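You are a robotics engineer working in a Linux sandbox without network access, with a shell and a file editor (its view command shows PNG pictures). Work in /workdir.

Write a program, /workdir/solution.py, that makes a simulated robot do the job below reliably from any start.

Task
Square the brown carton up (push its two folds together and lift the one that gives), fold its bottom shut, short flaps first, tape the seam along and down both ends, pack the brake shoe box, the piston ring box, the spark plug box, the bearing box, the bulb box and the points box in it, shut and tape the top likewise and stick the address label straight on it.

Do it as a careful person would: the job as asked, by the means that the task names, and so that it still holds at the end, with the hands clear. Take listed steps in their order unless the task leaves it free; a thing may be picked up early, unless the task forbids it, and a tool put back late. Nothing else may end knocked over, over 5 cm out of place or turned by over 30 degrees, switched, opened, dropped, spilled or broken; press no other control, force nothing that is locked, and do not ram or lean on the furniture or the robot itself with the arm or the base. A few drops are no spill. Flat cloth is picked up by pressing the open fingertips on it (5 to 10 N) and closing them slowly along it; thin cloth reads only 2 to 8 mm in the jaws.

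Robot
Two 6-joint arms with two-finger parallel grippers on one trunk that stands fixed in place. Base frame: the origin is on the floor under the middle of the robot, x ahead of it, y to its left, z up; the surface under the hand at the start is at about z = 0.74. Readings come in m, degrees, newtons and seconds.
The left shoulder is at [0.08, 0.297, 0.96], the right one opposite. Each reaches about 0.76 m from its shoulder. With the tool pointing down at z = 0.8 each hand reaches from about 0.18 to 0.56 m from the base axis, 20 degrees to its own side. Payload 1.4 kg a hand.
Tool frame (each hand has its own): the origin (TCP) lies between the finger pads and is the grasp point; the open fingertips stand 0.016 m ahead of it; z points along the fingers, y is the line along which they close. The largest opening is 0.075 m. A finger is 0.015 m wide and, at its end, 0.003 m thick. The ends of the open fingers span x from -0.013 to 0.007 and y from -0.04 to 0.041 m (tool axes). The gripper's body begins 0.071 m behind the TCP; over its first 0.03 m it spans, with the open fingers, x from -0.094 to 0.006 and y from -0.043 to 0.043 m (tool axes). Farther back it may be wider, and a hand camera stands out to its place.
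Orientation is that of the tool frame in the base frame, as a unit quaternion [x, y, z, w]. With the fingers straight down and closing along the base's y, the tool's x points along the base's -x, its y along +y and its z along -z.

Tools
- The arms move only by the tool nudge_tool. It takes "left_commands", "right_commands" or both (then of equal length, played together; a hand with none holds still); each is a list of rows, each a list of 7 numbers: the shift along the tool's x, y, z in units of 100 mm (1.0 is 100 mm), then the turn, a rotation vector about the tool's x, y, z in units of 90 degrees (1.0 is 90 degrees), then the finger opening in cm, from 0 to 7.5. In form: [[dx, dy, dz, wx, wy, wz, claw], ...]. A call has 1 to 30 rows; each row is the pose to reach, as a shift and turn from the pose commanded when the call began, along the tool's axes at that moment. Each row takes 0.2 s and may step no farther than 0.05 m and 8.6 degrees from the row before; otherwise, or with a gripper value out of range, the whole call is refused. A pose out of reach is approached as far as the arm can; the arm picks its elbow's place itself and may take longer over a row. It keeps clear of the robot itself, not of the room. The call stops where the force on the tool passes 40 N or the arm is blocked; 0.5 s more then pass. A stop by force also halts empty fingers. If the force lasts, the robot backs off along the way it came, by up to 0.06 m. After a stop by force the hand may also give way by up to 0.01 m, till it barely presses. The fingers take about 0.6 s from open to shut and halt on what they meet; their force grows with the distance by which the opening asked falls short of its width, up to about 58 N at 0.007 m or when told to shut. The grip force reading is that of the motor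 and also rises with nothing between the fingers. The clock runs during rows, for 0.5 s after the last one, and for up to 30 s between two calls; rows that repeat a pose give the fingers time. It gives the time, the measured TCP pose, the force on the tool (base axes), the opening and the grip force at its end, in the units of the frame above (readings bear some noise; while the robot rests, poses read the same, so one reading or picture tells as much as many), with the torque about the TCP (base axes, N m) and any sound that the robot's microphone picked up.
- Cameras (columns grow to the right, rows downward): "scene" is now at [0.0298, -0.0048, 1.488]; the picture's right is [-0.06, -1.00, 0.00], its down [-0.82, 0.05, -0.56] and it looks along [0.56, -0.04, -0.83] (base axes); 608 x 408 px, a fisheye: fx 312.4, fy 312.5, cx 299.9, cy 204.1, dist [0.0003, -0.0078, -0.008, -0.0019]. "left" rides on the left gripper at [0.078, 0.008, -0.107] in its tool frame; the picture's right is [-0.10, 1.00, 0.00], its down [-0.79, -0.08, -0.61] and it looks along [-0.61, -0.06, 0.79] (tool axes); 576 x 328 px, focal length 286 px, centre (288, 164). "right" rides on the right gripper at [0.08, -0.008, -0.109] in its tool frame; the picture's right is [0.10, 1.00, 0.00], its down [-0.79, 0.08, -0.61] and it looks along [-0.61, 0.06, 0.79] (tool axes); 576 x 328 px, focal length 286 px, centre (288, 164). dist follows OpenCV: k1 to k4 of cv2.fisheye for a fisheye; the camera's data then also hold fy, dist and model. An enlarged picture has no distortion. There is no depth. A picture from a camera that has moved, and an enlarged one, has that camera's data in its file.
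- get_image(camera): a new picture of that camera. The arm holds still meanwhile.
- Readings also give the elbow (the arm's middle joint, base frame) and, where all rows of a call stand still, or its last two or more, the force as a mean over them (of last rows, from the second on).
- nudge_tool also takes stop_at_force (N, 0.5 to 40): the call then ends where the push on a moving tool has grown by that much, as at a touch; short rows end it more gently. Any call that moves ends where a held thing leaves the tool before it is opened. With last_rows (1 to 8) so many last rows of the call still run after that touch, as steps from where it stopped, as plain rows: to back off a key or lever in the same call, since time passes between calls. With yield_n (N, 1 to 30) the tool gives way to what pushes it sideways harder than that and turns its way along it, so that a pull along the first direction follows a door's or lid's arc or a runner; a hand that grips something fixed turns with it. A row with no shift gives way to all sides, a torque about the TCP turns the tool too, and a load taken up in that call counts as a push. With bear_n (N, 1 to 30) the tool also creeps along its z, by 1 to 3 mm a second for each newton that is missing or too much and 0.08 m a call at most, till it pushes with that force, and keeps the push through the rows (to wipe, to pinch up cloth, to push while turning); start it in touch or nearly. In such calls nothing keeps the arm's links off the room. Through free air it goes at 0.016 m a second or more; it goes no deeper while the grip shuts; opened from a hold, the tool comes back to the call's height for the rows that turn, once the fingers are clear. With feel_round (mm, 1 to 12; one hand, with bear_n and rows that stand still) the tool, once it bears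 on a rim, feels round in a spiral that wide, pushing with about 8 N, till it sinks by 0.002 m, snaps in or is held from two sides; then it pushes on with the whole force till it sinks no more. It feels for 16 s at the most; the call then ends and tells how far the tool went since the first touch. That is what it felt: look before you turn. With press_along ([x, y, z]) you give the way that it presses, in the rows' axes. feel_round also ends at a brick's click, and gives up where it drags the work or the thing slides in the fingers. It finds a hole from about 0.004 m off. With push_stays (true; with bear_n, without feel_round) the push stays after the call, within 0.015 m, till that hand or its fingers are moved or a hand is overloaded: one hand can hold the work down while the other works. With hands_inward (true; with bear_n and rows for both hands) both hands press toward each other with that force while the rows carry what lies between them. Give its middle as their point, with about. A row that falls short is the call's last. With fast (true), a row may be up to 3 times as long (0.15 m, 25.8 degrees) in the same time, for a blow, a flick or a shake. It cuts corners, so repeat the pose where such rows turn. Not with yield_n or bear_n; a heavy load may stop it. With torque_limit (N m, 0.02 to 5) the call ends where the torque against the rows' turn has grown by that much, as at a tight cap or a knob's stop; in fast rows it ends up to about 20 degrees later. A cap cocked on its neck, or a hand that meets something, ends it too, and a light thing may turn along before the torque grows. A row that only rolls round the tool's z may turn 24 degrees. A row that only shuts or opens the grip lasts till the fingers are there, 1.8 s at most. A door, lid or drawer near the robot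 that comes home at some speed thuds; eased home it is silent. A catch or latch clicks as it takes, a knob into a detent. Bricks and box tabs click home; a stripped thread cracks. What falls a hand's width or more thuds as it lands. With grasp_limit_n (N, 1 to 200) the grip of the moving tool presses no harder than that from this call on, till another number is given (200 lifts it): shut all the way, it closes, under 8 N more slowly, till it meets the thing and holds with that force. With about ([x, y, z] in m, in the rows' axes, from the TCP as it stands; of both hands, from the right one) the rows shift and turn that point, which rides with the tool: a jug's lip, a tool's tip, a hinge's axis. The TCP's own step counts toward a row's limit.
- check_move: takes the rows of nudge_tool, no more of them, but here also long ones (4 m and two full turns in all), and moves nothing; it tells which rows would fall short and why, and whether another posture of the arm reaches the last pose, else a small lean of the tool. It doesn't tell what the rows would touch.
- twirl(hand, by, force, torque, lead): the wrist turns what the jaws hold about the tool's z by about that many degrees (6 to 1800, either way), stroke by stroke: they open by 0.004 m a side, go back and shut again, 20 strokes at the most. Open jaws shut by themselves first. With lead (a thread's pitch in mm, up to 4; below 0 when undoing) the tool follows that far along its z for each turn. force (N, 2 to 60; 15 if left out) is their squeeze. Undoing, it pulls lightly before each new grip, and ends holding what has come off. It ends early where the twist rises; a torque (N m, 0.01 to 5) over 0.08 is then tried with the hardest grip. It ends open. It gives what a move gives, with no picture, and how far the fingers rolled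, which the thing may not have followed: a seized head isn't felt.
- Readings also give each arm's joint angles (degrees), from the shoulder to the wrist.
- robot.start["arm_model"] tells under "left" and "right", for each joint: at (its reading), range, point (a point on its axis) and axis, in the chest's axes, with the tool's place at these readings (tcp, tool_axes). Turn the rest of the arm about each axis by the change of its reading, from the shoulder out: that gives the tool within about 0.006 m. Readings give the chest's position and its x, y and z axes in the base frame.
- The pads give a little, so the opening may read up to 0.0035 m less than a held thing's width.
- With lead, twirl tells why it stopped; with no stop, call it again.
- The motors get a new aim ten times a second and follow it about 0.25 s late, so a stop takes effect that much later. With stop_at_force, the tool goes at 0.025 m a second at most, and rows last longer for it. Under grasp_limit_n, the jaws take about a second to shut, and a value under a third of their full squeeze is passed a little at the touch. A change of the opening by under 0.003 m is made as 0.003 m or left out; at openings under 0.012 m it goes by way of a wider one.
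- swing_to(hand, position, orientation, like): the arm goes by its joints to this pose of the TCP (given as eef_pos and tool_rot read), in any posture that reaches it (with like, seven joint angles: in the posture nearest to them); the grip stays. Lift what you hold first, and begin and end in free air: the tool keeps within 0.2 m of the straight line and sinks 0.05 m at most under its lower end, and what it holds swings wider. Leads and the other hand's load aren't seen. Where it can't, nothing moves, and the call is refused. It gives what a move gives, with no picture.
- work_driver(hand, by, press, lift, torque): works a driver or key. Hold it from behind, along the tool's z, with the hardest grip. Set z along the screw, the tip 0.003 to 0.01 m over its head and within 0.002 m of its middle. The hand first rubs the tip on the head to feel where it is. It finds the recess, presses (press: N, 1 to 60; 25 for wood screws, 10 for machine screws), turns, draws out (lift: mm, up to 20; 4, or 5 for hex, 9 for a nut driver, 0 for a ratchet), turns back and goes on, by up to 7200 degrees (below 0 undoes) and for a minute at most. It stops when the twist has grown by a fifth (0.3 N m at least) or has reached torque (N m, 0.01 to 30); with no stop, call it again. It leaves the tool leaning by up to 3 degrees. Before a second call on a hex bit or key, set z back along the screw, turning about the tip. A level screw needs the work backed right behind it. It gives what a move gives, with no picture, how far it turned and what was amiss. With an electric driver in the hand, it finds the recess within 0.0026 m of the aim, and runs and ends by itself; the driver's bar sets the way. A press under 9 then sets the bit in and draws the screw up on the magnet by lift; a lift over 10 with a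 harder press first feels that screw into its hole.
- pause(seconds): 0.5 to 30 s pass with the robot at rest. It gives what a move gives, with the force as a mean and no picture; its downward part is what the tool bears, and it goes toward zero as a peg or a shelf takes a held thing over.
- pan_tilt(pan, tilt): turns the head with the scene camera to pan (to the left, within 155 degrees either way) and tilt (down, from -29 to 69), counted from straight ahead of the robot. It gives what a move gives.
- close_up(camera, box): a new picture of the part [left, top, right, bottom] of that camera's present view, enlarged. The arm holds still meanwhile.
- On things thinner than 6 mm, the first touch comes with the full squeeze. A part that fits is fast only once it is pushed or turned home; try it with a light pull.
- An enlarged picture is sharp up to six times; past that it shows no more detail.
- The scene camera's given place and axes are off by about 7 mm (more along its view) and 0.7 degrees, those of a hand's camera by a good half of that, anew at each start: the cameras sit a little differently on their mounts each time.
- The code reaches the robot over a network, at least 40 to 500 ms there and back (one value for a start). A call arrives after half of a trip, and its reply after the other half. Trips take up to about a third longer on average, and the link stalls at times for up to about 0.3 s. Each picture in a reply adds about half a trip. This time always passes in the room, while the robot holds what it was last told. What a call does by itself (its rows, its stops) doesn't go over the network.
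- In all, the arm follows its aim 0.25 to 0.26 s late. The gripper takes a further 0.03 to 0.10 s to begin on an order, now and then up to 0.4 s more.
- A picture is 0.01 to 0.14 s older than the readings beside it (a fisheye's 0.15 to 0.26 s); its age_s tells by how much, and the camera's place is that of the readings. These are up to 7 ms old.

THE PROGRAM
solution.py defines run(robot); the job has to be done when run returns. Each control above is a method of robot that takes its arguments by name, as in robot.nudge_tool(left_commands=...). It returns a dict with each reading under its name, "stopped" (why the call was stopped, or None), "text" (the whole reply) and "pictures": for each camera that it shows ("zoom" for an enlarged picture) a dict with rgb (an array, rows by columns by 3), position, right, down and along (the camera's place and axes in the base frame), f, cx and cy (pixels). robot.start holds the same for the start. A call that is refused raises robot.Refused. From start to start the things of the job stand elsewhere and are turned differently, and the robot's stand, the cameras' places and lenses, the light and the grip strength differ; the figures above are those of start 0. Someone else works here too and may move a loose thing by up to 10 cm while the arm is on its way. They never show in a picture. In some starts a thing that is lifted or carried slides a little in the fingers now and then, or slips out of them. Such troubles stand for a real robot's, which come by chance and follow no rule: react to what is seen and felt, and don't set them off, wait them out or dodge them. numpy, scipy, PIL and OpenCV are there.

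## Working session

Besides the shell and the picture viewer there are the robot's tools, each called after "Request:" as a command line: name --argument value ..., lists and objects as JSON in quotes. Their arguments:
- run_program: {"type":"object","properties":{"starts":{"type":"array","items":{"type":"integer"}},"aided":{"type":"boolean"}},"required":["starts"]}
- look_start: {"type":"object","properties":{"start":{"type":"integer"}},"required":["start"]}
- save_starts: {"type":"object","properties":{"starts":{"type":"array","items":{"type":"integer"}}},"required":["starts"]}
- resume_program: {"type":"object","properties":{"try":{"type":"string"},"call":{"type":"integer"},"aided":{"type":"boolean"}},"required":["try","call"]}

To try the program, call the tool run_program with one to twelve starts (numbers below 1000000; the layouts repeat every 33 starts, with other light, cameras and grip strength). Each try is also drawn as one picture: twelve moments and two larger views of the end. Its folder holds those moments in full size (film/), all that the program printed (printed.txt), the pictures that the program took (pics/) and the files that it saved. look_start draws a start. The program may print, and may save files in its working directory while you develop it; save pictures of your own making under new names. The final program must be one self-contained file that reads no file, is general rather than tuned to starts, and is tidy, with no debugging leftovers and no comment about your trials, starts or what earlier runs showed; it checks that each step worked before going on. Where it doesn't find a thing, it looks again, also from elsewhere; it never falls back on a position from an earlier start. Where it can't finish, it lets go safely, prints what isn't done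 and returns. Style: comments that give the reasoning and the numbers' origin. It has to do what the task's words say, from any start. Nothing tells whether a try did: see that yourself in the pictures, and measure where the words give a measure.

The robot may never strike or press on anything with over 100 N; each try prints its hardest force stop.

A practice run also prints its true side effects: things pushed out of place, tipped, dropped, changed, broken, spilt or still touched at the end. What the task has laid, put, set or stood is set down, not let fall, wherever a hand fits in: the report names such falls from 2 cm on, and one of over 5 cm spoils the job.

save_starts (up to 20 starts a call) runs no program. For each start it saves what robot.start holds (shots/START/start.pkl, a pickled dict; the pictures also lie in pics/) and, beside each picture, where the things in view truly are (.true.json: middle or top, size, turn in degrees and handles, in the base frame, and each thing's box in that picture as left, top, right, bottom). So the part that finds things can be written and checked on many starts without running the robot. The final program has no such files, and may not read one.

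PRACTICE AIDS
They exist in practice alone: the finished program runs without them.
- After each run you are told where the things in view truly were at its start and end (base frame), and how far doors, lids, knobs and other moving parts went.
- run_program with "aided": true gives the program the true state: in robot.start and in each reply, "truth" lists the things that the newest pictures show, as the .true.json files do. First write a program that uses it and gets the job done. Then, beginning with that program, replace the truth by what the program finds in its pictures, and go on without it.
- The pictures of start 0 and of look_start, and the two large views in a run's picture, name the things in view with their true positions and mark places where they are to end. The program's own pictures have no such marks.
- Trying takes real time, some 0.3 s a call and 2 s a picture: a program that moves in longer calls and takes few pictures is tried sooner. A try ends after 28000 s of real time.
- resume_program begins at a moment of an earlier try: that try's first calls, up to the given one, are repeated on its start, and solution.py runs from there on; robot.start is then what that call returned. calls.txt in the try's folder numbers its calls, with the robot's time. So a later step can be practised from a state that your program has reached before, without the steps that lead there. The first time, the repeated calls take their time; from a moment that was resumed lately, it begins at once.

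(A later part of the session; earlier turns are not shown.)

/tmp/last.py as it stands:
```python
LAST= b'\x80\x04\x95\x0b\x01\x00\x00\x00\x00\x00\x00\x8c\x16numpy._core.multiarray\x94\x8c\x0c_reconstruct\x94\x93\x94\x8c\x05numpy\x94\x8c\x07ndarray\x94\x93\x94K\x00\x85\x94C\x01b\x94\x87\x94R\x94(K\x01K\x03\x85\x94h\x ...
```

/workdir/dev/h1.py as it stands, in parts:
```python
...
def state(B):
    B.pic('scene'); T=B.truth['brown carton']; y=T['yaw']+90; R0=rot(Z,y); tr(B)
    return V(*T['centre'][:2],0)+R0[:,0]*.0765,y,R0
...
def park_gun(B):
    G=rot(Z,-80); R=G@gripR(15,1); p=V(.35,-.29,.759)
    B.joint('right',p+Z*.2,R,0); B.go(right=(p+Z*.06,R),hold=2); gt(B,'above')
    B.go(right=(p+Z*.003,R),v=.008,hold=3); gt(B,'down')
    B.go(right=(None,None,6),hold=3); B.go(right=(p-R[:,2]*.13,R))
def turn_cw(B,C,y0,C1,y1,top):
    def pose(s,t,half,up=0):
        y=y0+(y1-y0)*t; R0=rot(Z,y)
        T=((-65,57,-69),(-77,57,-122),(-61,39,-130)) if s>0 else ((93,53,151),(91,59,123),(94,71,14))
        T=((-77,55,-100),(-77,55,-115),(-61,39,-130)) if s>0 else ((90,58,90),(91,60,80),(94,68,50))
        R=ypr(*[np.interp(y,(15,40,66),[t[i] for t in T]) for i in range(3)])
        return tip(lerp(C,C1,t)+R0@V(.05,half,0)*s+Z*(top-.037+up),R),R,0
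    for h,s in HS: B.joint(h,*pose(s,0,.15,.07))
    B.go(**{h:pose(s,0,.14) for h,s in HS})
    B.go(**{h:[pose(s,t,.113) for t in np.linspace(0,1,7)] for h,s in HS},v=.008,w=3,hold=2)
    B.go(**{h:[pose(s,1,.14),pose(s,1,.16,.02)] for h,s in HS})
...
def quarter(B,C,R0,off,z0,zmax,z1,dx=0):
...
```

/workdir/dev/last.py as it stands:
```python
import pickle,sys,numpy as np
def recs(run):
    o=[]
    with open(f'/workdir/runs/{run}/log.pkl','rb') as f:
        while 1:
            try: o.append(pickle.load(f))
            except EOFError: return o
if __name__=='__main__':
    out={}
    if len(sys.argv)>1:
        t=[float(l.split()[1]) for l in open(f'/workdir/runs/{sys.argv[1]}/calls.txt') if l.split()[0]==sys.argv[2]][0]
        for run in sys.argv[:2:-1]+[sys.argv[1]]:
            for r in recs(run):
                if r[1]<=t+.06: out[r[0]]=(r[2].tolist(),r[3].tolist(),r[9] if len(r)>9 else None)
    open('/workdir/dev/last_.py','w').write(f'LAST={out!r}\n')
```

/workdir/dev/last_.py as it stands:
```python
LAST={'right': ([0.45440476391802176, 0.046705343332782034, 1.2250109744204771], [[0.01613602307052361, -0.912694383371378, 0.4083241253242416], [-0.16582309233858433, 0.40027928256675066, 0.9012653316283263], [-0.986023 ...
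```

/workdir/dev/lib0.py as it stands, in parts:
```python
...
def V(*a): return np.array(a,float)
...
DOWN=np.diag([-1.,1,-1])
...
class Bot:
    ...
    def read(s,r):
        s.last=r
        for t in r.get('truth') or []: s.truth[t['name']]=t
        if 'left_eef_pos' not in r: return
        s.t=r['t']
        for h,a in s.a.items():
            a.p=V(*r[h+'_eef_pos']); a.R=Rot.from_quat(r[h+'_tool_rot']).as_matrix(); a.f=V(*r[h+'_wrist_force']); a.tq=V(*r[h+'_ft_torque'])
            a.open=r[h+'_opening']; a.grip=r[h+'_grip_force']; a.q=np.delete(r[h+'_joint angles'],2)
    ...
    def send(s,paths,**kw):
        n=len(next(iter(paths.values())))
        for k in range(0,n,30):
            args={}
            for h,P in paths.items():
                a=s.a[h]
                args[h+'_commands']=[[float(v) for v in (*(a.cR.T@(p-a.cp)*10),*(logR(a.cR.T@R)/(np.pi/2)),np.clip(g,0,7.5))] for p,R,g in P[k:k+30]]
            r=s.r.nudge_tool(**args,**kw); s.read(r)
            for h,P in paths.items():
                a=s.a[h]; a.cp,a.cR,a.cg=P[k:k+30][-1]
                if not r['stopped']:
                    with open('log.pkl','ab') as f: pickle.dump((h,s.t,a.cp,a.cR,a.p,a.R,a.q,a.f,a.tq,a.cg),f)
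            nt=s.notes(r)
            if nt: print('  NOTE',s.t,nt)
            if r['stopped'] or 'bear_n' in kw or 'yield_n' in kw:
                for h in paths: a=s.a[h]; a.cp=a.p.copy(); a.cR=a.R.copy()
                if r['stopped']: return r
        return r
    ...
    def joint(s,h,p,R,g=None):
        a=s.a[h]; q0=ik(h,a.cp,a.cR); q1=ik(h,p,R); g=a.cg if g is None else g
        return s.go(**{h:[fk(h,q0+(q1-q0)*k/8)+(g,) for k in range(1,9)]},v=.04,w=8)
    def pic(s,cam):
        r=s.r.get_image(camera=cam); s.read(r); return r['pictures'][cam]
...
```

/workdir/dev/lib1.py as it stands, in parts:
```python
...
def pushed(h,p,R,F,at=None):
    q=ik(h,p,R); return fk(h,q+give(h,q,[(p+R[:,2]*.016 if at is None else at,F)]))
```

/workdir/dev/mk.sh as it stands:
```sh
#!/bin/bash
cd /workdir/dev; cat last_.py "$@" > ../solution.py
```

```bash
cd /workdir/dev; grep -n "def quarter" -A14 h1.py | head -20; sed -i 's/z0+.03,60,.16/z0+.03,48,.16/; s/(off,z0,60,/(off,z0,48,/g; s/60-75\*t/48-63*t/' h1.py; ./mk.sh lib0.py lib1.py geo.py h1.py h2.py; tail -8 ../solution.py
```

```text
127:def quarter(B,C,R0,off,z0,zmax,z1,dx=0):
128-    ax,ay=R0[:,0],R0[:,1]
129-    def pose(s,x,z,b,w,F=0):
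130-        R=R0@pinch_R(s,b); return press(s,C+ax*x+Z*z+ay*s*w,R,-ay*s*F+Z*.4*(F>0))
131-    def both(L,**k): B.go(**{h:[pose(s,*x) for x in L] for h,s in HS},**k)
132-    for h,s in HS: B.joint(h,*pose(s,off,z0+.03,60,.16))
133-    both([(off,z0,60,.135)],hold=1); B.st('pre')
134-    both([(off,z0,60,.113),(off,z0,60,.112,3.5)],v=.008,hold=2); B.st('pinch')
135-    for t in (.15,.3,.5,.75,1):
136-        both([(off+dx*t,z0+(zmax-z0)*min(1,t*2),60-75*t,.112,3.5)],v=.012,w=5); B.pic('scene'); tr(B,t)
137-    both([(off+dx,z1+.02,-15,.112,3.5)],v=.01); B.pic('scene'); tr(B,'low')
138-    both([(off+dx,z1-.003,-15,.112,3.5)],v=.006,hold=2); B.pic('scene'); tr(B,'down'); B.st()
139-    both([(off+dx,z1,-15,.125),(off+dx,z1+.02,-15,.16)],v=.01); B.pic('scene'); tr(B,'free')
    both([(off+dx,z1,-15,.125),(off+dx,z1+.02,-15,.16)],v=.01); B.pic('scene'); tr(B,'free')
def run(robot):
    B=Bot(robot); B.Rt.cg=0; top=.917
    B.joint('left',V(.25,.45,.98),DOWN,0)
    park_gun(B); B.joint('right',V(.3,-.3,.98),DOWN,0)
    C,y,R0=state(B)
    turn_cw(B,C,y,V(.40,.04,0),5,top); C,y,R0=state(B)
    quarter(B,C,R0,-.04,.855,.925,.74+.077+.04,dx=0)
```

Request:
resume_program --try "036_start6" --call 208 --aided true

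```text
start 6: the program crashed; ended at 401 s after 9 calls; force stops 0; side effects: none; picture: runs/038_start6/film.png
truly, at the start (base frame, m): brown carton middle [0.428, 0.005, 0.742], turned -90.0 degrees; brake shoe box middle [0.633, 0.356, 0.758], turned 139.0 degrees; brown carton inside top [0.383, 0.005, 0.818], turned -90.0 degrees; piston ring box middle [0.319, 0.185, 0.749], turned -45.0 degrees; spark plug box middle [0.647, 0.238, 0.753], turned -120.0 degrees; bearing box middle [0.596, -0.023, 0.751], turned -162.0 degrees; bulb box middle [0.289, 0.289, 0.759], turned -14.0 degrees; points box middle [0.382, 0.402, 0.752], turned -140.0 degrees; address label middle [0.543, -0.475, 0.815], turned -90.0 degrees; brown carton back bottom flap middle [0.339, -0.145, 0.751], turned to 0.0 degrees (shut 90.0, open 0.0); brown carton front bottom flap middle [0.339, 0.005, 0.742], turned to 0.0 degrees (shut 90.0, open 0.0); brown carton left bottom flap middle [0.343, 0.04, 0.748], turned to 0.0 degrees (shut 90.0, open 0.0); brown carton left wall middle [0.428, 0.04, 0.748], turned to 2.0 degrees (shut 90.0, open 0.0); brown carton back wall middle [0.428, -0.145, 0.751], turned to 178.0 degrees (shut 90.0, open 0.0); brown carton left top flap middle [0.513, 0.04, 0.748], turned to 0.0 degrees (shut 90.0, open 0.0); brown carton front top flap middle [0.517, 0.005, 0.742], turned to 0.0 degrees (shut 90.0, open 0.0)
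truly, at the end (base frame, m): brown carton middle [0.39, -0.036, 0.866], turned -20.0 degrees; brake shoe box middle [0.633, 0.356, 0.758], turned 139.0 degrees; brown carton inside top [0.417, 0.036, 0.911], turned -20.0 degrees; piston ring box middle [0.318, 0.215, 0.749], turned -48.0 degrees; spark plug box middle [0.647, 0.238, 0.753], turned -120.0 degrees; bearing box middle [0.596, -0.023, 0.751], turned -162.0 degrees; bulb box middle [0.289, 0.289, 0.759], turned -14.0 degrees; points box middle [0.382, 0.402, 0.752], turned -140.0 degrees; address label middle [0.543, -0.475, 0.815], turned -90.0 degrees; brown carton left bottom flap middle [0.35, 0.059, 0.912], turned to 92.3 degrees (shut 90.0, open 0.0); brown carton left wall middle [0.315, 0.074, 0.866], turned to 87.4 degrees (shut 90.0, open 0.0); brown carton back bottom flap middle [0.436, 0.07, 0.917], turned to 90.3 degrees (shut 90.0, open 0.0); brown carton back wall middle [0.449, 0.105, 0.866], turned to 92.6 degrees (shut 90.0, open 0.0); brown carton front bottom flap middle [0.403, 0.0, 0.917], turned to 90.2 degrees (shut 90.0, open 0.0); brown carton left top flap middle [0.316, 0.074, 0.782], turned to 1.2 degrees (shut 90.0, open 0.0); red tape gun middle [0.365, -0.341, 0.769], turned -82.0 degrees
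truly, parts that move: brown carton back bottom flap turns from 90 (shut) to 0 (open) degrees: 0 at the start, 0 to 90.3 on the way, 90.3 at the end; brown carton front bottom flap turns from 90 (shut) to 0 (open) degrees: 0 at the start, 0 to 90.3 on the way, 90.2 at the end; brown carton left bottom flap turns from 90 (shut) to 0 (open) degrees: 0 at the start, 0 to 92.4 on the way, 92.3 at the end; brown carton left wall turns from 90 (shut) to 0 (open) degrees: 2 at the start, 2 to 87.5 on the way, 87.4 at the end; brown carton back wall turns from 90 (shut) to 0 (open) degrees: 178 at the start, 92.5 to 178 on the way, 92.6 at the end; brown carton left top flap turns from 90 (shut) to 0 (open) degrees: 0 at the start, 0 to 1.2 on the way, 1.2 at the end; brown carton front top flap turns from 90 (shut) to 0 (open) degrees: 0 at the start, 0 to 0.9 on the way, 0.9 at the end; brown carton back top flap turns from 90 (shut) to 0 (open) degrees: 1.4 at the start, 0.6 to 1.4 on the way, 0.6 at the end
above 386.0 roller [ 0.341 -0.476  0.798] lam -1.5 lean 85.4 dq [-0.2 -0.5  1.  -0.1 -4.5 -0.7] F [ 0.6  0.1 -1.3] T [0.31 0.18 0.03] 0.0218 [([0.365, -0.334, 0.816], [[0.334, -0.244, 0.824]])]
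down 388.9 roller [ 0.344 -0.485  0.763] lam -1.4 lean 88.5 dq [-0.  -1.   0.9  1.3 -0.8 -0.6] F [ 0.4 -0.6  0.9] T [-0.21  0.18 -0.06] 0.0218 [([0.366, -0.342, 0.772], [[0.335, -0.253, 0.774]])]
 396.2 C[0.39, -0.036, 0.866] y-20.0 t90 fbf=90.2 ftf=0.9 lbf=92.3 rbf=90
Traceback (most recent call last):
  File "solution.py", line 453, in run
    turn_cw(B,C,y,V(.40,.04,0),5,top); C,y,R0=state(B)
    ~~~~~~~^^^^^^^^^^^^^^^^^^^^^^^^^^
  File "solution.py", line 430, in turn_cw
    for h,s in HS: B.joint(h,*pose(s,0,.15,.07))
                   ~~~~~~~^^^^^^^^^^^^^^^^^^^^^^
  File "solution.py", line 113, in joint
    return s.go(**{h:[fk(h,q0+(q1-q0)*k/8)+(g,) for k in range(1,9)]},v=.04,w=8)
                               ~~^~~
TypeError: unsupported operand type(s) for -: 'NoneType' and 'float'
```

```bash
cd /workdir/dev; sed -i 's/q0=ik(h,a.cp,a.cR); q1=ik(h,p,R); g=a.cg/q0=ikf(h,a.cp,a.cR)[0]; q1=np.clip(ikf(h,p,R)[0],LO+V(2,2,16,2,2,2),HI-2); g=a.cg/' lib0.py; sed -i 's/q=ik(h,p,R); return fk(h,q+give/q=ikf(h,p,R)[0]; return fk(h,q+give/' lib1.py
sed -i 's/B.joint(h,\*pose(s,0,.15,.07))/B.joint(h,*pose(s,0,.135,.055))/; s/B.go(\*\*{h:pose(s,0,.14) for h,s in HS})/B.go(**{h:pose(s,0,.13) for h,s in HS})/' h1.py
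cat > h2.py <<'E'
def run(robot):
    B=Bot(robot); top=.917
    C,y,R0=state(B)
    turn_cw(B,C,y,V(.40,.04,0),5,top); C,y,R0=state(B)
    quarter(B,C,R0,-.04,.855,.925,.74+.077+.04,dx=0)
E
tail -3 ../runs/038_start6/calls.txt; python3 last.py 038_start6 216 036_start6; ./mk.sh lib0.py lib1.py geo.py h1.py h2.py
```

```text
215 396.2 s nudge_tool
216 396.4 s get_image
217 400.5 s nudge_tool
```

Request:
resume_program --try "038_start6" --call 216 --aided true

```text
start 6: the program crashed; ended at 394 s after 1 calls; force stops 1, the hardest at 45 N; side effects: none; picture: runs/039_start6/film.png
truly, at the start (base frame, m): brown carton middle [0.428, 0.005, 0.742], turned -90.0 degrees; brake shoe box middle [0.633, 0.356, 0.758], turned 139.0 degrees; brown carton inside top [0.383, 0.005, 0.818], turned -90.0 degrees; piston ring box middle [0.319, 0.185, 0.749], turned -45.0 degrees; spark plug box middle [0.647, 0.238, 0.753], turned -120.0 degrees; bearing box middle [0.596, -0.023, 0.751], turned -162.0 degrees; bulb box middle [0.289, 0.289, 0.759], turned -14.0 degrees; points box middle [0.382, 0.402, 0.752], turned -140.0 degrees; address label middle [0.543, -0.475, 0.815], turned -90.0 degrees; brown carton back bottom flap middle [0.339, -0.145, 0.751], turned to 0.0 degrees (shut 90.0, open 0.0); brown carton front bottom flap middle [0.339, 0.005, 0.742], turned to 0.0 degrees (shut 90.0, open 0.0); brown carton left bottom flap middle [0.343, 0.04, 0.748], turned to 0.0 degrees (shut 90.0, open 0.0); brown carton left wall middle [0.428, 0.04, 0.748], turned to 2.0 degrees (shut 90.0, open 0.0); brown carton back wall middle [0.428, -0.145, 0.751], turned to 178.0 degrees (shut 90.0, open 0.0); brown carton left top flap middle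 [0.513, 0.04, 0.748], turned to 0.0 degrees (shut 90.0, open 0.0); brown carton front top flap middle [0.517, 0.005, 0.742], turned to 0.0 degrees (shut 90.0, open 0.0)
truly, at the end (base frame, m): brake shoe box middle [0.633, 0.356, 0.758], turned 139.0 degrees; brown carton inside top [0.351, -0.156, 0.818], turned 2.0 degrees; piston ring box middle [0.318, 0.215, 0.749], turned -48.0 degrees; spark plug box middle [0.647, 0.238, 0.753], turned -120.0 degrees; bearing box middle [0.596, -0.023, 0.751], turned -162.0 degrees; bulb box middle [0.289, 0.289, 0.759], turned -14.0 degrees; points box middle [0.382, 0.402, 0.752], turned -140.0 degrees; address label middle [0.543, -0.475, 0.815], turned -90.0 degrees; brown carton back bottom flap middle [0.358, -0.162, 0.857], turned to 90.2 degrees (shut 90.0, open 0.0); brown carton back wall middle [0.356, -0.112, 0.895], turned to 92.6 degrees (shut 90.0, open 0.0); brown carton left bottom flap middle [0.281, -0.16, 0.817], turned to 90.4 degrees (shut 90.0, open 0.0); red tape gun middle [0.338, -0.318, 0.769], turned -88.0 degrees; brown carton front bottom flap middle [0.351, -0.162, 0.78], turned to 90.3 degrees (shut 90.0, open 0.0); brown carton left wall middle [0.241, -0.115, 0.819], turned to 87.4 degrees (shut 90.0, open 0.0); steel plate middle [0.393, 0.59, 0.753], turned -80.0 degrees; brown carton back top flap middle [0.353, -0.023, 0.895], turned to 0.6 degrees (shut 90.0, open 0.0)
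truly, parts that move: brown carton back bottom flap turns from 90 (shut) to 0 (open) degrees: 0 at the start, 0 to 90.3 on the way, 90.2 at the end; brown carton front bottom flap turns from 90 (shut) to 0 (open) degrees: 0 at the start, 0 to 90.3 on the way, 90.3 at the end; brown carton left bottom flap turns from 90 (shut) to 0 (open) degrees: 0 at the start, 0 to 92.3 on the way, 90.4 at the end; brown carton left wall turns from 90 (shut) to 0 (open) degrees: 2 at the start, 2 to 87.5 on the way, 87.4 at the end; brown carton back wall turns from 90 (shut) to 0 (open) degrees: 178 at the start, 92.5 to 178 on the way, 92.6 at the end; brown carton left top flap turns from 90 (shut) to 0 (open) degrees: 0 at the start, 0 to 1.2 on the way, 1.1 at the end; brown carton front top flap turns from 90 (shut) to 0 (open) degrees: 0 at the start, 0 to 0 on the way, 0 at the end; brown carton back top flap turns from 90 (shut) to 0 (open) degrees: 0.8 at the start, 0.6 to 0.8 on the way, 0.6 at the end
Traceback (most recent call last):
  File "solution.py", line 450, in run
    C,y,R0=state(B)
           ~~~~~^^^
  File "solution.py", line 337, in state
    B.pic('scene'); T=B.truth['brown carton']; y=T['yaw']+90; R0=rot(Z,y); tr(B)
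                      ~~~~~~~^^^^^^^^^^^^^^^^
KeyError: 'brown carton'
```

```bash
cd /workdir/runs; diff <(cat 038_start6/calls.txt) <(cat 039_start6/calls.txt) | head -40
```

```text
212,217c212,217
< 212 388.9 s nudge_tool
< 213 390.6 s nudge_tool
< 214 392.4 s nudge_tool
< 215 396.2 s nudge_tool
< 216 396.4 s get_image
< 217 400.5 s nudge_tool
---
> 212 387.1 s nudge_tool
> 213 388.8 s nudge_tool
> 214 390.5 s nudge_tool
> 215 393.2 s nudge_tool
> 216 393.4 s get_image
> 217 393.6 s get_image
```

View /workdir/runs/039_start6/film.png

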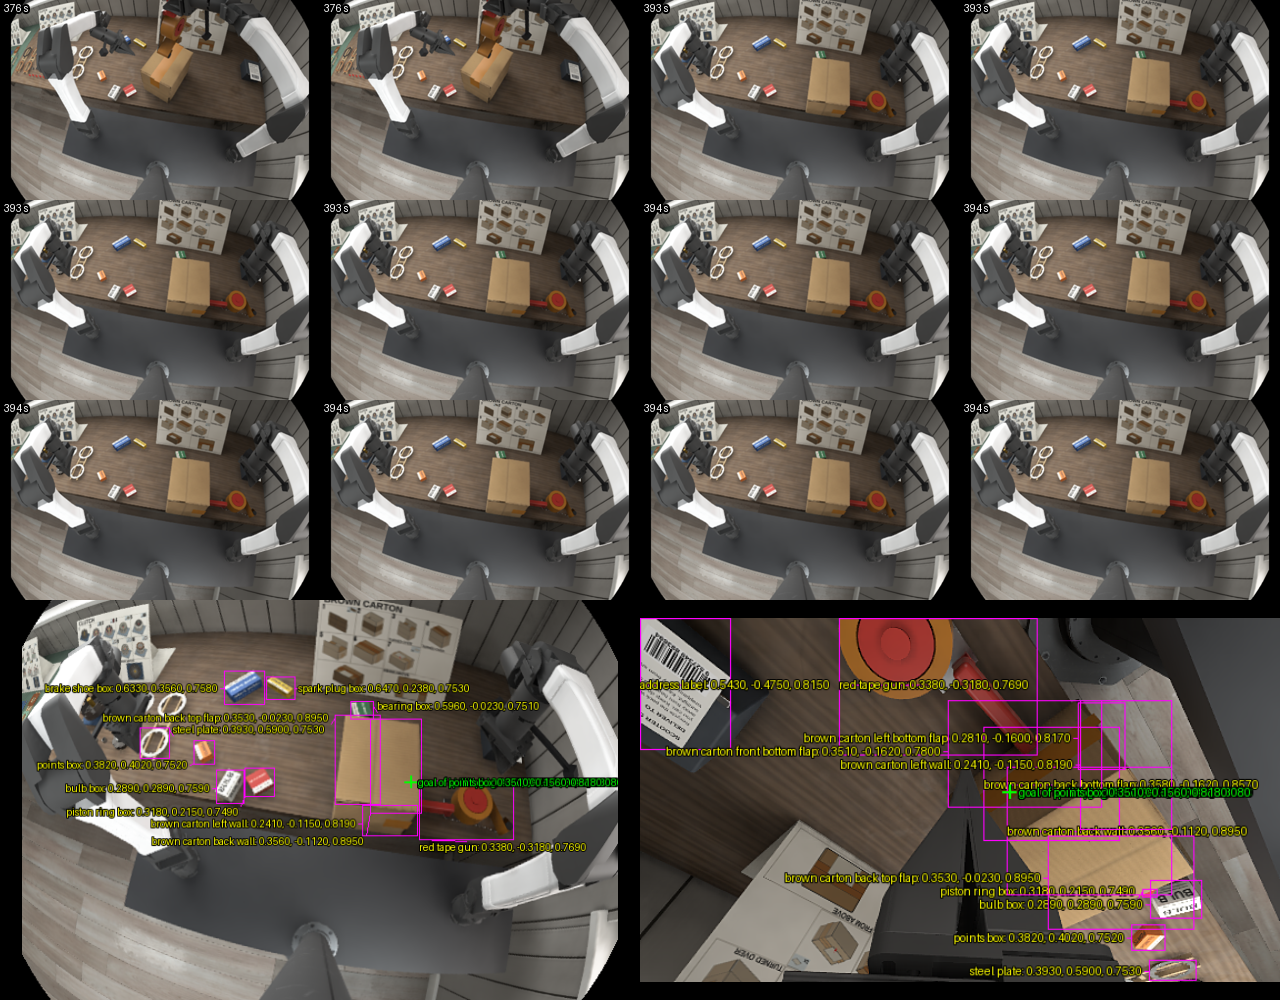

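```bash
cd /workdir/dev; cat > h2.py <<'E'
def run(robot):
    B=Bot(robot); B.Rt.cg=0; top=.917
    B.joint('left',V(.25,.45,.98),DOWN,0)
    park_gun(B); B.joint('right',V(.3,-.3,.98),DOWN,0)
    C,y,R0=state(B)
    turn_cw(B,C,y,V(.40,.04,0),5,top); C,y,R0=state(B)
    quarter(B,C,R0,-.04,.855,.925,.74+.077+.04,dx=0)
    for n,t in B.truth.items():
        if 'carton' in n: print(n,t['centre'])
E
python3 last.py 036_start6 208 033_start6;  ./mk.sh lib0.py lib1.py geo.py h1.py h2.py
```

```text
(no output)
```

Request:
resume_program --try "036_start6" --call 208 --aided true

```text
start 6: the program crashed; ended at 436 s after 34 calls; force stops 0; side effects: none; picture: runs/040_start6/film.png
truly, at the start (base frame, m): brown carton middle [0.428, 0.005, 0.742], turned -90.0 degrees; brake shoe box middle [0.633, 0.356, 0.758], turned 139.0 degrees; brown carton inside top [0.383, 0.005, 0.818], turned -90.0 degrees; piston ring box middle [0.319, 0.185, 0.749], turned -45.0 degrees; spark plug box middle [0.647, 0.238, 0.753], turned -120.0 degrees; bearing box middle [0.596, -0.023, 0.751], turned -162.0 degrees; bulb box middle [0.289, 0.289, 0.759], turned -14.0 degrees; points box middle [0.382, 0.402, 0.752], turned -140.0 degrees; address label middle [0.543, -0.475, 0.815], turned -90.0 degrees; brown carton back bottom flap middle [0.339, -0.145, 0.751], turned to 0.0 degrees (shut 90.0, open 0.0); brown carton front bottom flap middle [0.339, 0.005, 0.742], turned to 0.0 degrees (shut 90.0, open 0.0); brown carton left bottom flap middle [0.343, 0.04, 0.748], turned to 0.0 degrees (shut 90.0, open 0.0); brown carton left wall middle [0.428, 0.04, 0.748], turned to 2.0 degrees (shut 90.0, open 0.0); brown carton back wall middle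 [0.428, -0.145, 0.751], turned to 178.0 degrees (shut 90.0, open 0.0); brown carton left top flap middle [0.513, 0.04, 0.748], turned to 0.0 degrees (shut 90.0, open 0.0); brown carton front top flap middle [0.517, 0.005, 0.742], turned to 0.0 degrees (shut 90.0, open 0.0)
truly, at the end (base frame, m): brown carton middle [0.295, 0.03, 0.866], turned -75.0 degrees; brake shoe box middle [0.633, 0.356, 0.758], turned 139.0 degrees; brown carton inside top [0.369, 0.051, 0.911], turned -75.0 degrees; piston ring box middle [0.318, 0.215, 0.749], turned -48.0 degrees; spark plug box middle [0.647, 0.238, 0.753], turned -120.0 degrees; bearing box middle [0.596, -0.023, 0.751], turned -162.0 degrees; bulb box middle [0.289, 0.289, 0.759], turned -14.0 degrees; address label middle [0.543, -0.475, 0.815], turned -90.0 degrees; brown carton right wall middle [0.399, -0.06, 0.866], turned to 87.4 degrees (shut 90.0, open 0.0); brown carton left wall middle [0.34, 0.156, 0.866], turned to 87.4 degrees (shut 90.0, open 0.0); brown carton left bottom flap middle [0.349, 0.118, 0.912], turned to 92.0 degrees (shut 90.0, open 0.0); brown carton right bottom flap middle [0.39, -0.023, 0.913], turned to 89.9 degrees (shut 90.0, open 0.0); brown carton right top flap middle [0.399, -0.06, 0.782], turned to -0.0 degrees (shut 90.0, open 0.0); brown carton left top flap middle [0.34, 0.155, 0.782], turned to 1.2 degrees (shut 90.0, open 0.0); brown carton front bottom flap middle [0.331, 0.041, 0.917], turned to 90.2 degrees (shut 90.0, open 0.0); brown carton back bottom flap middle [0.408, 0.055, 0.917], turned to 90.2 degrees (shut 90.0, open 0.0)
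truly, parts that move: brown carton back bottom flap turns from 90 (shut) to 0 (open) degrees: 0 at the start, 0 to 90.3 on the way, 90.2 at the end; brown carton front bottom flap turns from 90 (shut) to 0 (open) degrees: 0 at the start, 0 to 90.2 on the way, 90.2 at the end; brown carton left bottom flap turns from 90 (shut) to 0 (open) degrees: 0 at the start, 0 to 92.3 on the way, 92 at the end; brown carton left wall turns from 90 (shut) to 0 (open) degrees: 2 at the start, 2 to 87.4 on the way, 87.4 at the end; brown carton back wall turns from 90 (shut) to 0 (open) degrees: 178 at the start, 92.6 to 178 on the way, 92.6 at the end; brown carton left top flap turns from 90 (shut) to 0 (open) degrees: 0 at the start, 0 to 1.2 on the way, 1.2 at the end; brown carton front top flap turns from 90 (shut) to 0 (open) degrees: 0 at the start, 0 to 1 on the way, 1 at the end; brown carton right bottom flap turns from 90 (shut) to 0 (open) degrees: 90 at the start, 89.9 to 90 on the way, 89.9 at the end
413.4 C[0.296, 0.025, 0.866] y-74.0 t90 rw=87.4 lw=87.4 rbf=89.9 lbf=92 bw=92.6 ltf=1.2 bbf=90.2
  MARGIN left -4.7388981626776285 [0.2827 0.1734 0.8626]
  NOTE 419.3 ['left hand out of reach, approached as far as the arm can: row 1 (row 1: joint 3 at its end (1 is at the shoulder); short by 0.006 m and 0.0 degrees)']
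pre t=419.3 l p=[0.2862 0.1909 0.8928] err=[ 3.5 17.5 30.2] rerr=[-0.1 -1.3 -0.6] F=[-0.4  2.2  2.1] T=[ 0.    0.07 -0.07] op=0.0 gr=40.8
pre t=419.3 r p=[ 0.3636 -0.1231  0.8838] err=[  0.3 -15.2  21.2] rerr=[ 0.8 -0.5  0.6] F=[ 1.  -1.   1.6] T=[0.03 0.06 0.07] op=0.0 gr=44.2
  MARGIN left -4.442026978658447 [0.2908 0.1436 0.8731]
pinch t=421.4 l p=[0.2922 0.1612 0.8982] err=[ 1.4 17.6 25.1] rerr=[ 0.  -0.5  0.2] F=[-0.9  1.  -0.6] T=[0.06 0.01 0.02] op=0.0 gr=40.5
pinch t=421.4 r p=[ 0.3496 -0.0935  0.8839] err=[  0.6 -15.3  16. ] rerr=[ 0.  -0.  -0.2] F=[ 0.7 -0.7  0.3] T=[-0.07  0.01 -0.02] op=0.0 gr=44.0
0.15 422.6 C[0.295, 0.027, 0.866] y-74.0 t90 lw=87.4 lbf=92 rw=87.4 rbf=89.9 fbf=90.2 ltf=1.2 bbf=90.2 ftf=1
0.3 424.0 C[0.295, 0.027, 0.866] y-74.0 t90 lbf=92 rbf=89.9 lw=87.4 rw=87.4 fbf=90.2 bbf=90.2 ltf=1.2 bw=92.6 ftf=1
0.5 425.6 C[0.295, 0.027, 0.866] y-74.0 t90 rbf=89.9 lbf=92 rw=87.4 lw=87.4 fbf=90.2 bbf=90.2 ltf=1.2
0.75 427.4 C[0.295, 0.027, 0.866] y-74.0 t90 rbf=89.9 lbf=92 rw=87.4 lw=87.4 fbf=90.2 bbf=90.2 ltf=1.2
1 429.2 C[0.295, 0.027, 0.866] y-74.0 t90 rbf=89.9 lbf=92 rw=87.4 lw=87.4 fbf=90.2 bbf=90.2 ltf=1.2
low 431.2 C[0.295, 0.028, 0.866] y-75.0 t90 lbf=92 rbf=89.9 rw=87.4 lw=87.4 fbf=90.2 bbf=90.2 ltf=1.2 bw=92.6
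down 433.3 C[0.295, 0.03, 0.866] y-75.0 t90 lw=87.4 rw=87.4 lbf=92 rbf=89.9 ltf=1.2 fbf=90.2 bbf=90.2 bw=92.6
 t=433.3 l p=[0.3075 0.1661 0.9019] err=[ 4.3 16.9 30. ] rerr=[ 0.4 -1.3 -0.4] F=[-0.8  0.   1.8] T=[ 0.05  0.02 -0.06] op=0.0 gr=40.6
 t=433.3 r p=[ 0.3652 -0.0865  0.8956] err=[  0.5 -13.3  23.7] rerr=[ 1.3  0.1 -0.1] F=[ 0.2 -0.6  0.9] T=[0.06 0.08 0.  ] op=0.0 gr=43.8
free 436.0 C[0.295, 0.03, 0.866] y-75.0 t90 rw=87.4 lw=87.4 lbf=92 rbf=89.9 ltf=1.2 fbf=90.2 bbf=90.2 bw=92.6
brown carton [0.295, 0.03, 0.866]
Traceback (most recent call last):
  File "solution.py", line 456, in run
    if 'carton' in n: print(n,t['centre'])
                              ~^^^^^^^^^^
KeyError: 'centre'
```

```bash
cd /workdir/runs; head -20 040_start6/printed.txt | cut -c1-600
```

```text
above 386.0 roller [ 0.342 -0.476  0.797] lam -1.6 lean 85.0 dq [-0.5 -0.3  0.7  0.2 -4.8 -0.9] F [ 0.6  0.1 -1.3] T [0.32 0.18 0.02] 0.0218 [([0.365, -0.334, 0.818], [[0.335, -0.244, 0.823]])]
down 388.9 roller [ 0.343 -0.482  0.755] lam -1.7 lean 87.3 dq [-0.1 -0.7  0.6  1.2 -2.3 -0.7] F [ 0.  -0.8  0.4] T [-0.05  0.17 -0.08] 0.0218 [([0.366, -0.339, 0.77], [[0.335, -0.249, 0.771]])]
 396.3 C[0.388, -0.04, 0.866] y-21.0 t90 fbf=90.2 ftf=1 lbf=92.1 rbf=89.9 rw=87.4
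 413.4 C[0.296, 0.025, 0.866] y-74.0 t90 rw=87.4 lw=87.4 rbf=89.9 lbf=92 bw=92.6 ltf=1.2 bbf=90.2
  MARGIN left -4.7388981626776285 [0.2827 0.1734 0.8626]
  NOTE 419.3 ['left hand out of reach, approached as far as the arm can: row 1 (row 1: joint 3 at its end (1 is at the shoulder); short by 0.006 m and 0.0 degrees)']
pre t=419.3 l p=[0.2862 0.1909 0.8928] err=[ 3.5 17.5 30.2] rerr=[-0.1 -1.3 -0.6] F=[-0.4  2.2  2.1] T=[ 0.    0.07 -0.07] op=0.0 gr=40.8
pre t=419.3 r p=[ 0.3636 -0.1231  0.8838] err=[  0.3 -15.2  21.2] rerr=[ 0.8 -0.5  0.6] F=[ 1.  -1.   1.6] T=[0.03 0.06 0.07] op=0.0 gr=44.2
  MARGIN left -4.442026978658447 [0.2908 0.1436 0.8731]
pinch t=421.4 l p=[0.2922 0.1612 0.8982] err=[ 1.4 17.6 25.1] rerr=[ 0.  -0.5  0.2] F=[-0.9  1.  -0.6] T=[0.06 0.01 0.02] op=0.0 gr=40.5
pinch t=421.4 r p=[ 0.3496 -0.0935  0.8839] err=[  0.6 -15.3  16. ] rerr=[ 0.  -0.  -0.2] F=[ 0.7 -0.7  0.3] T=[-0.07  0.01 -0.02] op=0.0 gr=44.0
0.15 422.6 C[0.295, 0.027, 0.866] y-74.0 t90 lw=87.4 lbf=92 rw=87.4 rbf=89.9 fbf=90.2 ltf=1.2 bbf=90.2 ftf=1
0.3 424.0 C[0.295, 0.027, 0.866] y-74.0 t90 lbf=92 rbf=89.9 lw=87.4 rw=87.4 fbf=90.2 bbf=90.2 ltf=1.2 bw=92.6 ftf=1
0.5 425.6 C[0.295, 0.027, 0.866] y-74.0 t90 rbf=89.9 lbf=92 rw=87.4 lw=87.4 fbf=90.2 bbf=90.2 ltf=1.2
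0.75 427.4 C[0.295, 0.027, 0.866] y-74.0 t90 rbf=89.9 lbf=92 rw=87.4 lw=87.4 fbf=90.2 bbf=90.2 ltf=1.2
1 429.2 C[0.295, 0.027, 0.866] y-74.0 t90 rbf=89.9 lbf=92 rw=87.4 lw=87.4 fbf=90.2 bbf=90.2 ltf=1.2
low 431.2 C[0.295, 0.028, 0.866] y-75.0 t90 lbf=92 rbf=89.9 rw=87.4 lw=87.4 fbf=90.2 bbf=90.2 ltf=1.2 bw=92.6
down 433.3 C[0.295, 0.03, 0.866] y-75.0 t90 lw=87.4 rw=87.4 lbf=92 rbf=89.9 ltf=1.2 fbf=90.2 bbf=90.2 bw=92.6
 t=433.3 l p=[0.3075 0.1661 0.9019] err=[ 4.3 16.9 30. ] rerr=[ 0.4 -1.3 -0.4] F=[-0.8  0.   1.8] T=[ 0.05  0.02 -0.06] op=0.0 gr=40.6
 t=433.3 r p=[ 0.3652 -0.0865  0.8956] err=[  0.5 -13.3  23.7] rerr=[ 1.3  0.1 -0.1] F=[ 0.2 -0.6  0.9] T=[0.06 0.08 0.  ] op=0.0 gr=43.8
```

View /workdir/runs/040_start6/film.png

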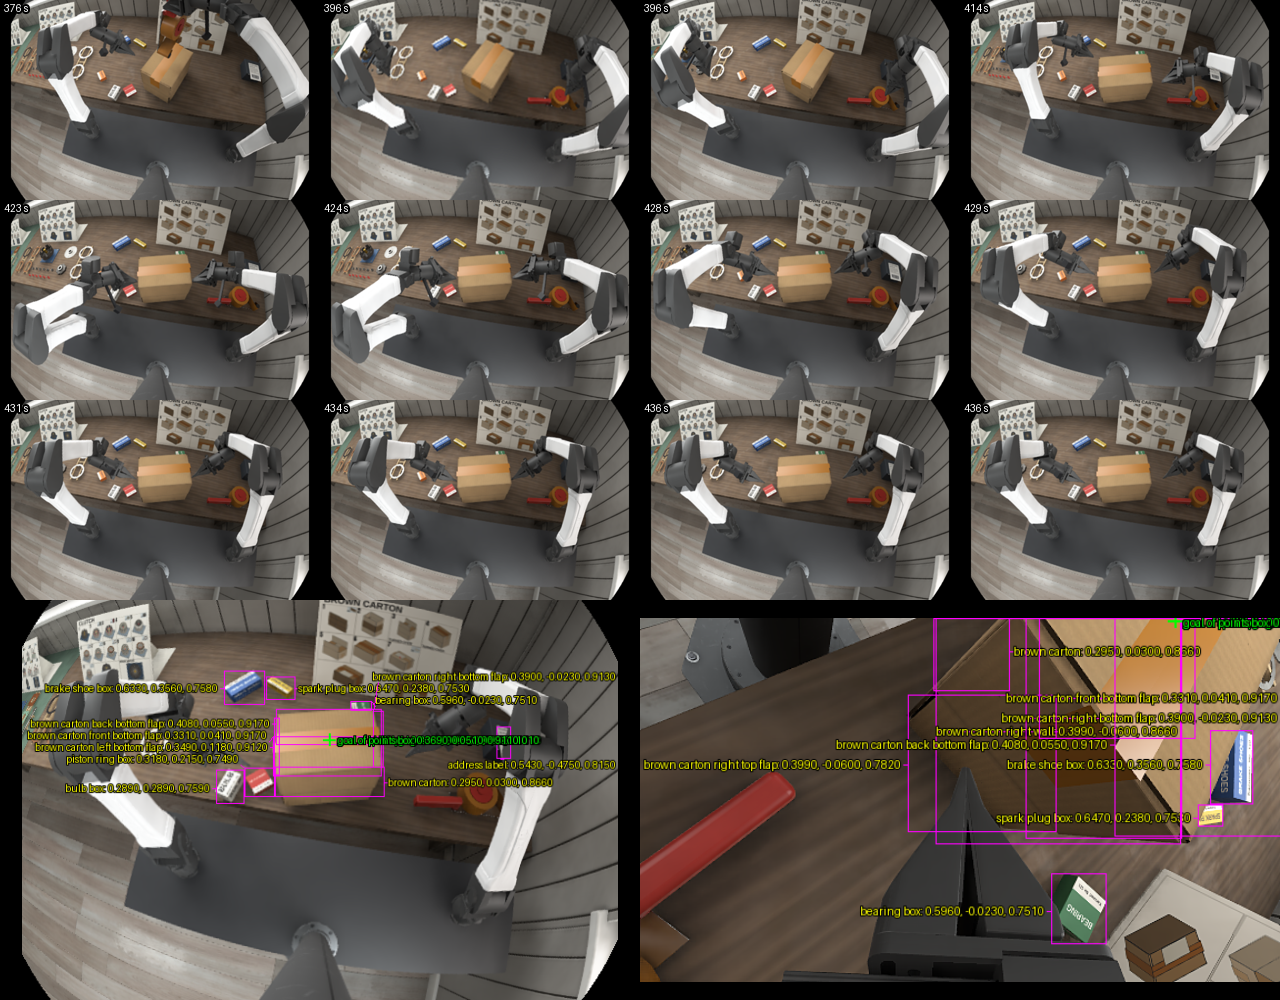

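```bash
cd /workdir/dev; python3 - <<'E'
import numpy as np
from last import recs
np.set_printoptions(precision=3,suppress=True,linewidth=160)
for r in recs('040_start6')[:26]: print(r[0][0],r[1],r[2],np.round((r[4]-r[2])*1e3),r[6],r[7])
E
sed -n 208,230p ../runs/040_start6/calls.txt | tr '\n' ';'
```

```text
l 380.1 [0.25 0.45 0.98] [ 5. -1. -2.] [-32.3   2.3 102.7  75.3  89.6 -32.4] [2.9 1.1 1.6]
r 383.9 [ 0.35  -0.29   0.959] [ -6.   8. -14.] [ 18.2   6.  108.7  68.6 100.  -81.7] [-0.5  1.  -5.3]
r 386.0 [ 0.35  -0.29   0.819] [-8.  8. -7.] [ 18.4  18.6 127.2  37.2 100.  -81.7] [ 0.6  0.1 -1.3]
r 388.9 [ 0.35  -0.29   0.762] [-8.  3. -1.] [ 18.8  28.3 130.   25.2 102.5 -81.5] [ 0.  -0.8  0.4]
r 390.7 [ 0.35  -0.29   0.762] [-4.  2. -0.] [ 18.8  28.3 130.1  24.2 103.4 -81.6] [ 1.3  0.5 -0.5]
r 392.4 [ 0.344 -0.257  0.885] [-6. -2. -7.] [ 24.8  12.  119.2  53.4 103.3 -75.3] [-0.5 -1.5 -1.9]
r 396.3 [ 0.3  -0.3   0.98] [-4. -4. -5.] [ -0.8   2.5 103.3  75.1  89.7  -1.9] [ 0.   0.  -1.5]
l 400.5 [0.302 0.135 0.947] [ 3.  5. -0.] [  8.7 -15.7 140.   30.   60.1  84.6] [3.9 2.  2. ]
r 404.4 [ 0.525 -0.078  0.941] [-6. -5.  5.] [  8.5  56.4  47.   64.9  22.7 -27. ] [-9.1 -0.2 -1.3]
l 405.6 [0.307 0.133 0.892] [3. 3. 6.] [  9.2  -8.4 147.7  13.6  60.1  85.3] [-0.6  0.9  1.5]
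r 405.6 [ 0.52  -0.077  0.886] [-1. -1.  7.] [  9.2  57.3  57.6  51.4  22.8 -26.2] [ 5.5 -1.   0.8]
l 412.3 [0.437 0.17  0.889] [-0.  4.  1.] [ -3.   31.2 104.9  29.9  36.2  27.1] [-2.3 -0.7  0. ]
r 412.3 [ 0.36  -0.09   0.888] [-3. -2.  0.] [ 10.9  24.5 117.   22.5  32.7  19.5] [ 2.9 -0.7 -0.4]
l 413.4 [0.433 0.217 0.909] [-2. -1. -5.] [-9.1 32.  99.3 44.5 35.3 16.3] [-3.1 -2.5 -1. ]
r 413.4 [ 0.364 -0.137  0.908] [-8. -1. -5.] [  3.6  23.9 112.7  39.7  32.3   6. ] [-0.5  1.5 -2. ]
l 416.2 [0.285 0.199 0.904] [2. 2. 3.] [ -8.2 -34.1 171.7 -11.8  50.2  46.9] [3.3 2.4 0.8]
r 418.4 [ 0.37  -0.132  0.893] [-4. -1. -0.] [  3.7  12.3 136.2  -5.1  35.6  25.9] [ 2.7 -1.  -0.4]
l 419.3 [0.283 0.173 0.863] [ 4. 18. 30.] [ -4.2 -29.6 174.7 -20.5  53.6  49.4] [-0.4  2.2  2.1]
r 419.3 [ 0.363 -0.108  0.863] [  0. -15.  21.] [  5.7  13.1 138.9 -12.2  37.   28.8] [ 1.  -1.   1.6]
l 421.4 [0.291 0.144 0.873] [ 1. 18. 25.] [  5.8 -25.2 174.9 -30.2  60.2  56.8] [-0.9  1.  -0.6]
r 421.4 [ 0.349 -0.078  0.868] [  1. -15.  16.] [ 11.3  13.1 141.1 -18.3  38.7  34.9] [ 0.7 -0.7  0.3]
l 422.6 [0.292 0.145 0.895] [ 1. 15. 22.] [  4.1 -28.6 165.7  -9.3  56.6  58. ] [-1.8 -2.2 -3.5]
r 422.6 [ 0.351 -0.078  0.891] [ -2. -15.  11.] [ 11.7  12.1 132.1   2.2  38.9  34.7] [-3.1  0.4 -1.1]
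l 424.0 [0.293 0.145 0.916] [ 1. 16. 24.] [  2.1 -27.3 155.8   7.5  53.   58.8] [-2.7 -2.3 -2.9]
r 424.0 [ 0.353 -0.077  0.913] [ -2. -14.  16.] [ 12.   12.3 121.9  21.2  39.3  34.1] [-3.5 -0.6  0.2]
l 425.6 [0.296 0.147 0.944] [ 2. 16. 24.] [ -0.2 -21.2 142.6  27.   48.9  58.8] [-2.3 -2.2 -2.4]
208 376.6 s close_up;209 380.1 s nudge_tool;210 383.9 s nudge_tool;211 386.0 s nudge_tool;212 388.9 s nudge_tool;213 390.7 s nudge_tool;214 392.4 s nudge_tool;215 396.3 s nudge_tool;216 396.4 s get_image;217 400.5 s nudge_tool;218 404.4 s nudge_tool;219 405.6 s nudge_tool;220 412.3 s nudge_tool;221 413.4 s nudge_tool;222 413.6 s get_image;223 416.2 s nudge_tool;224 418.4 s nudge_tool;225 419.3 s nudge_tool;226 421.4 s nudge_tool;227 422.6 s nudge_tool;228 422.9 s get_image;229 424.0 s nudge_tool;230 424.3 s get_image;
```

```bash
cd /workdir/dev; python3 - <<'E'
s=open('lib0.py').read()
s=s.replace("if r['stopped'] or 'bear_n' in kw","if r['stopped'] or 'out of reach' in r['text'] or 'bear_n' in kw")
open('lib0.py','w').write(s)
s=open('h1.py').read()
s=s.replace("z0+.03,48,","z0+.03,40,").replace("z0,48,","z0,40,").replace("48-63*t","40-58*t").replace(",-15,",",-18,")
open('h1.py','w').write(s)
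E
cat > h2.py <<'E'
def ends(B):
    B.pic('scene')
    for n,t in B.truth.items():
        if 'carton' in n and 'centre' in t and 'flap' not in n: print(n[6:],t['centre'],t.get('yaw'),t.get('tilt'))
def run(robot):
    B=Bot(robot); B.Rt.cg=0; top=.917
    B.joint('left',V(.25,.45,.98),DOWN,0)
    park_gun(B); B.joint('right',V(.3,-.3,.98),DOWN,0)
    C,y,R0=state(B)
    turn_cw(B,C,y,V(.44,.04,0),-3,top); C,y,R0=state(B)
    quarter(B,C,R0,-.04,.855,.925,.74+.077+.04,dx=.02); ends(B)
E
./mk.sh lib0.py lib1.py geo.py h1.py h2.py
```

```text
(no output)
```

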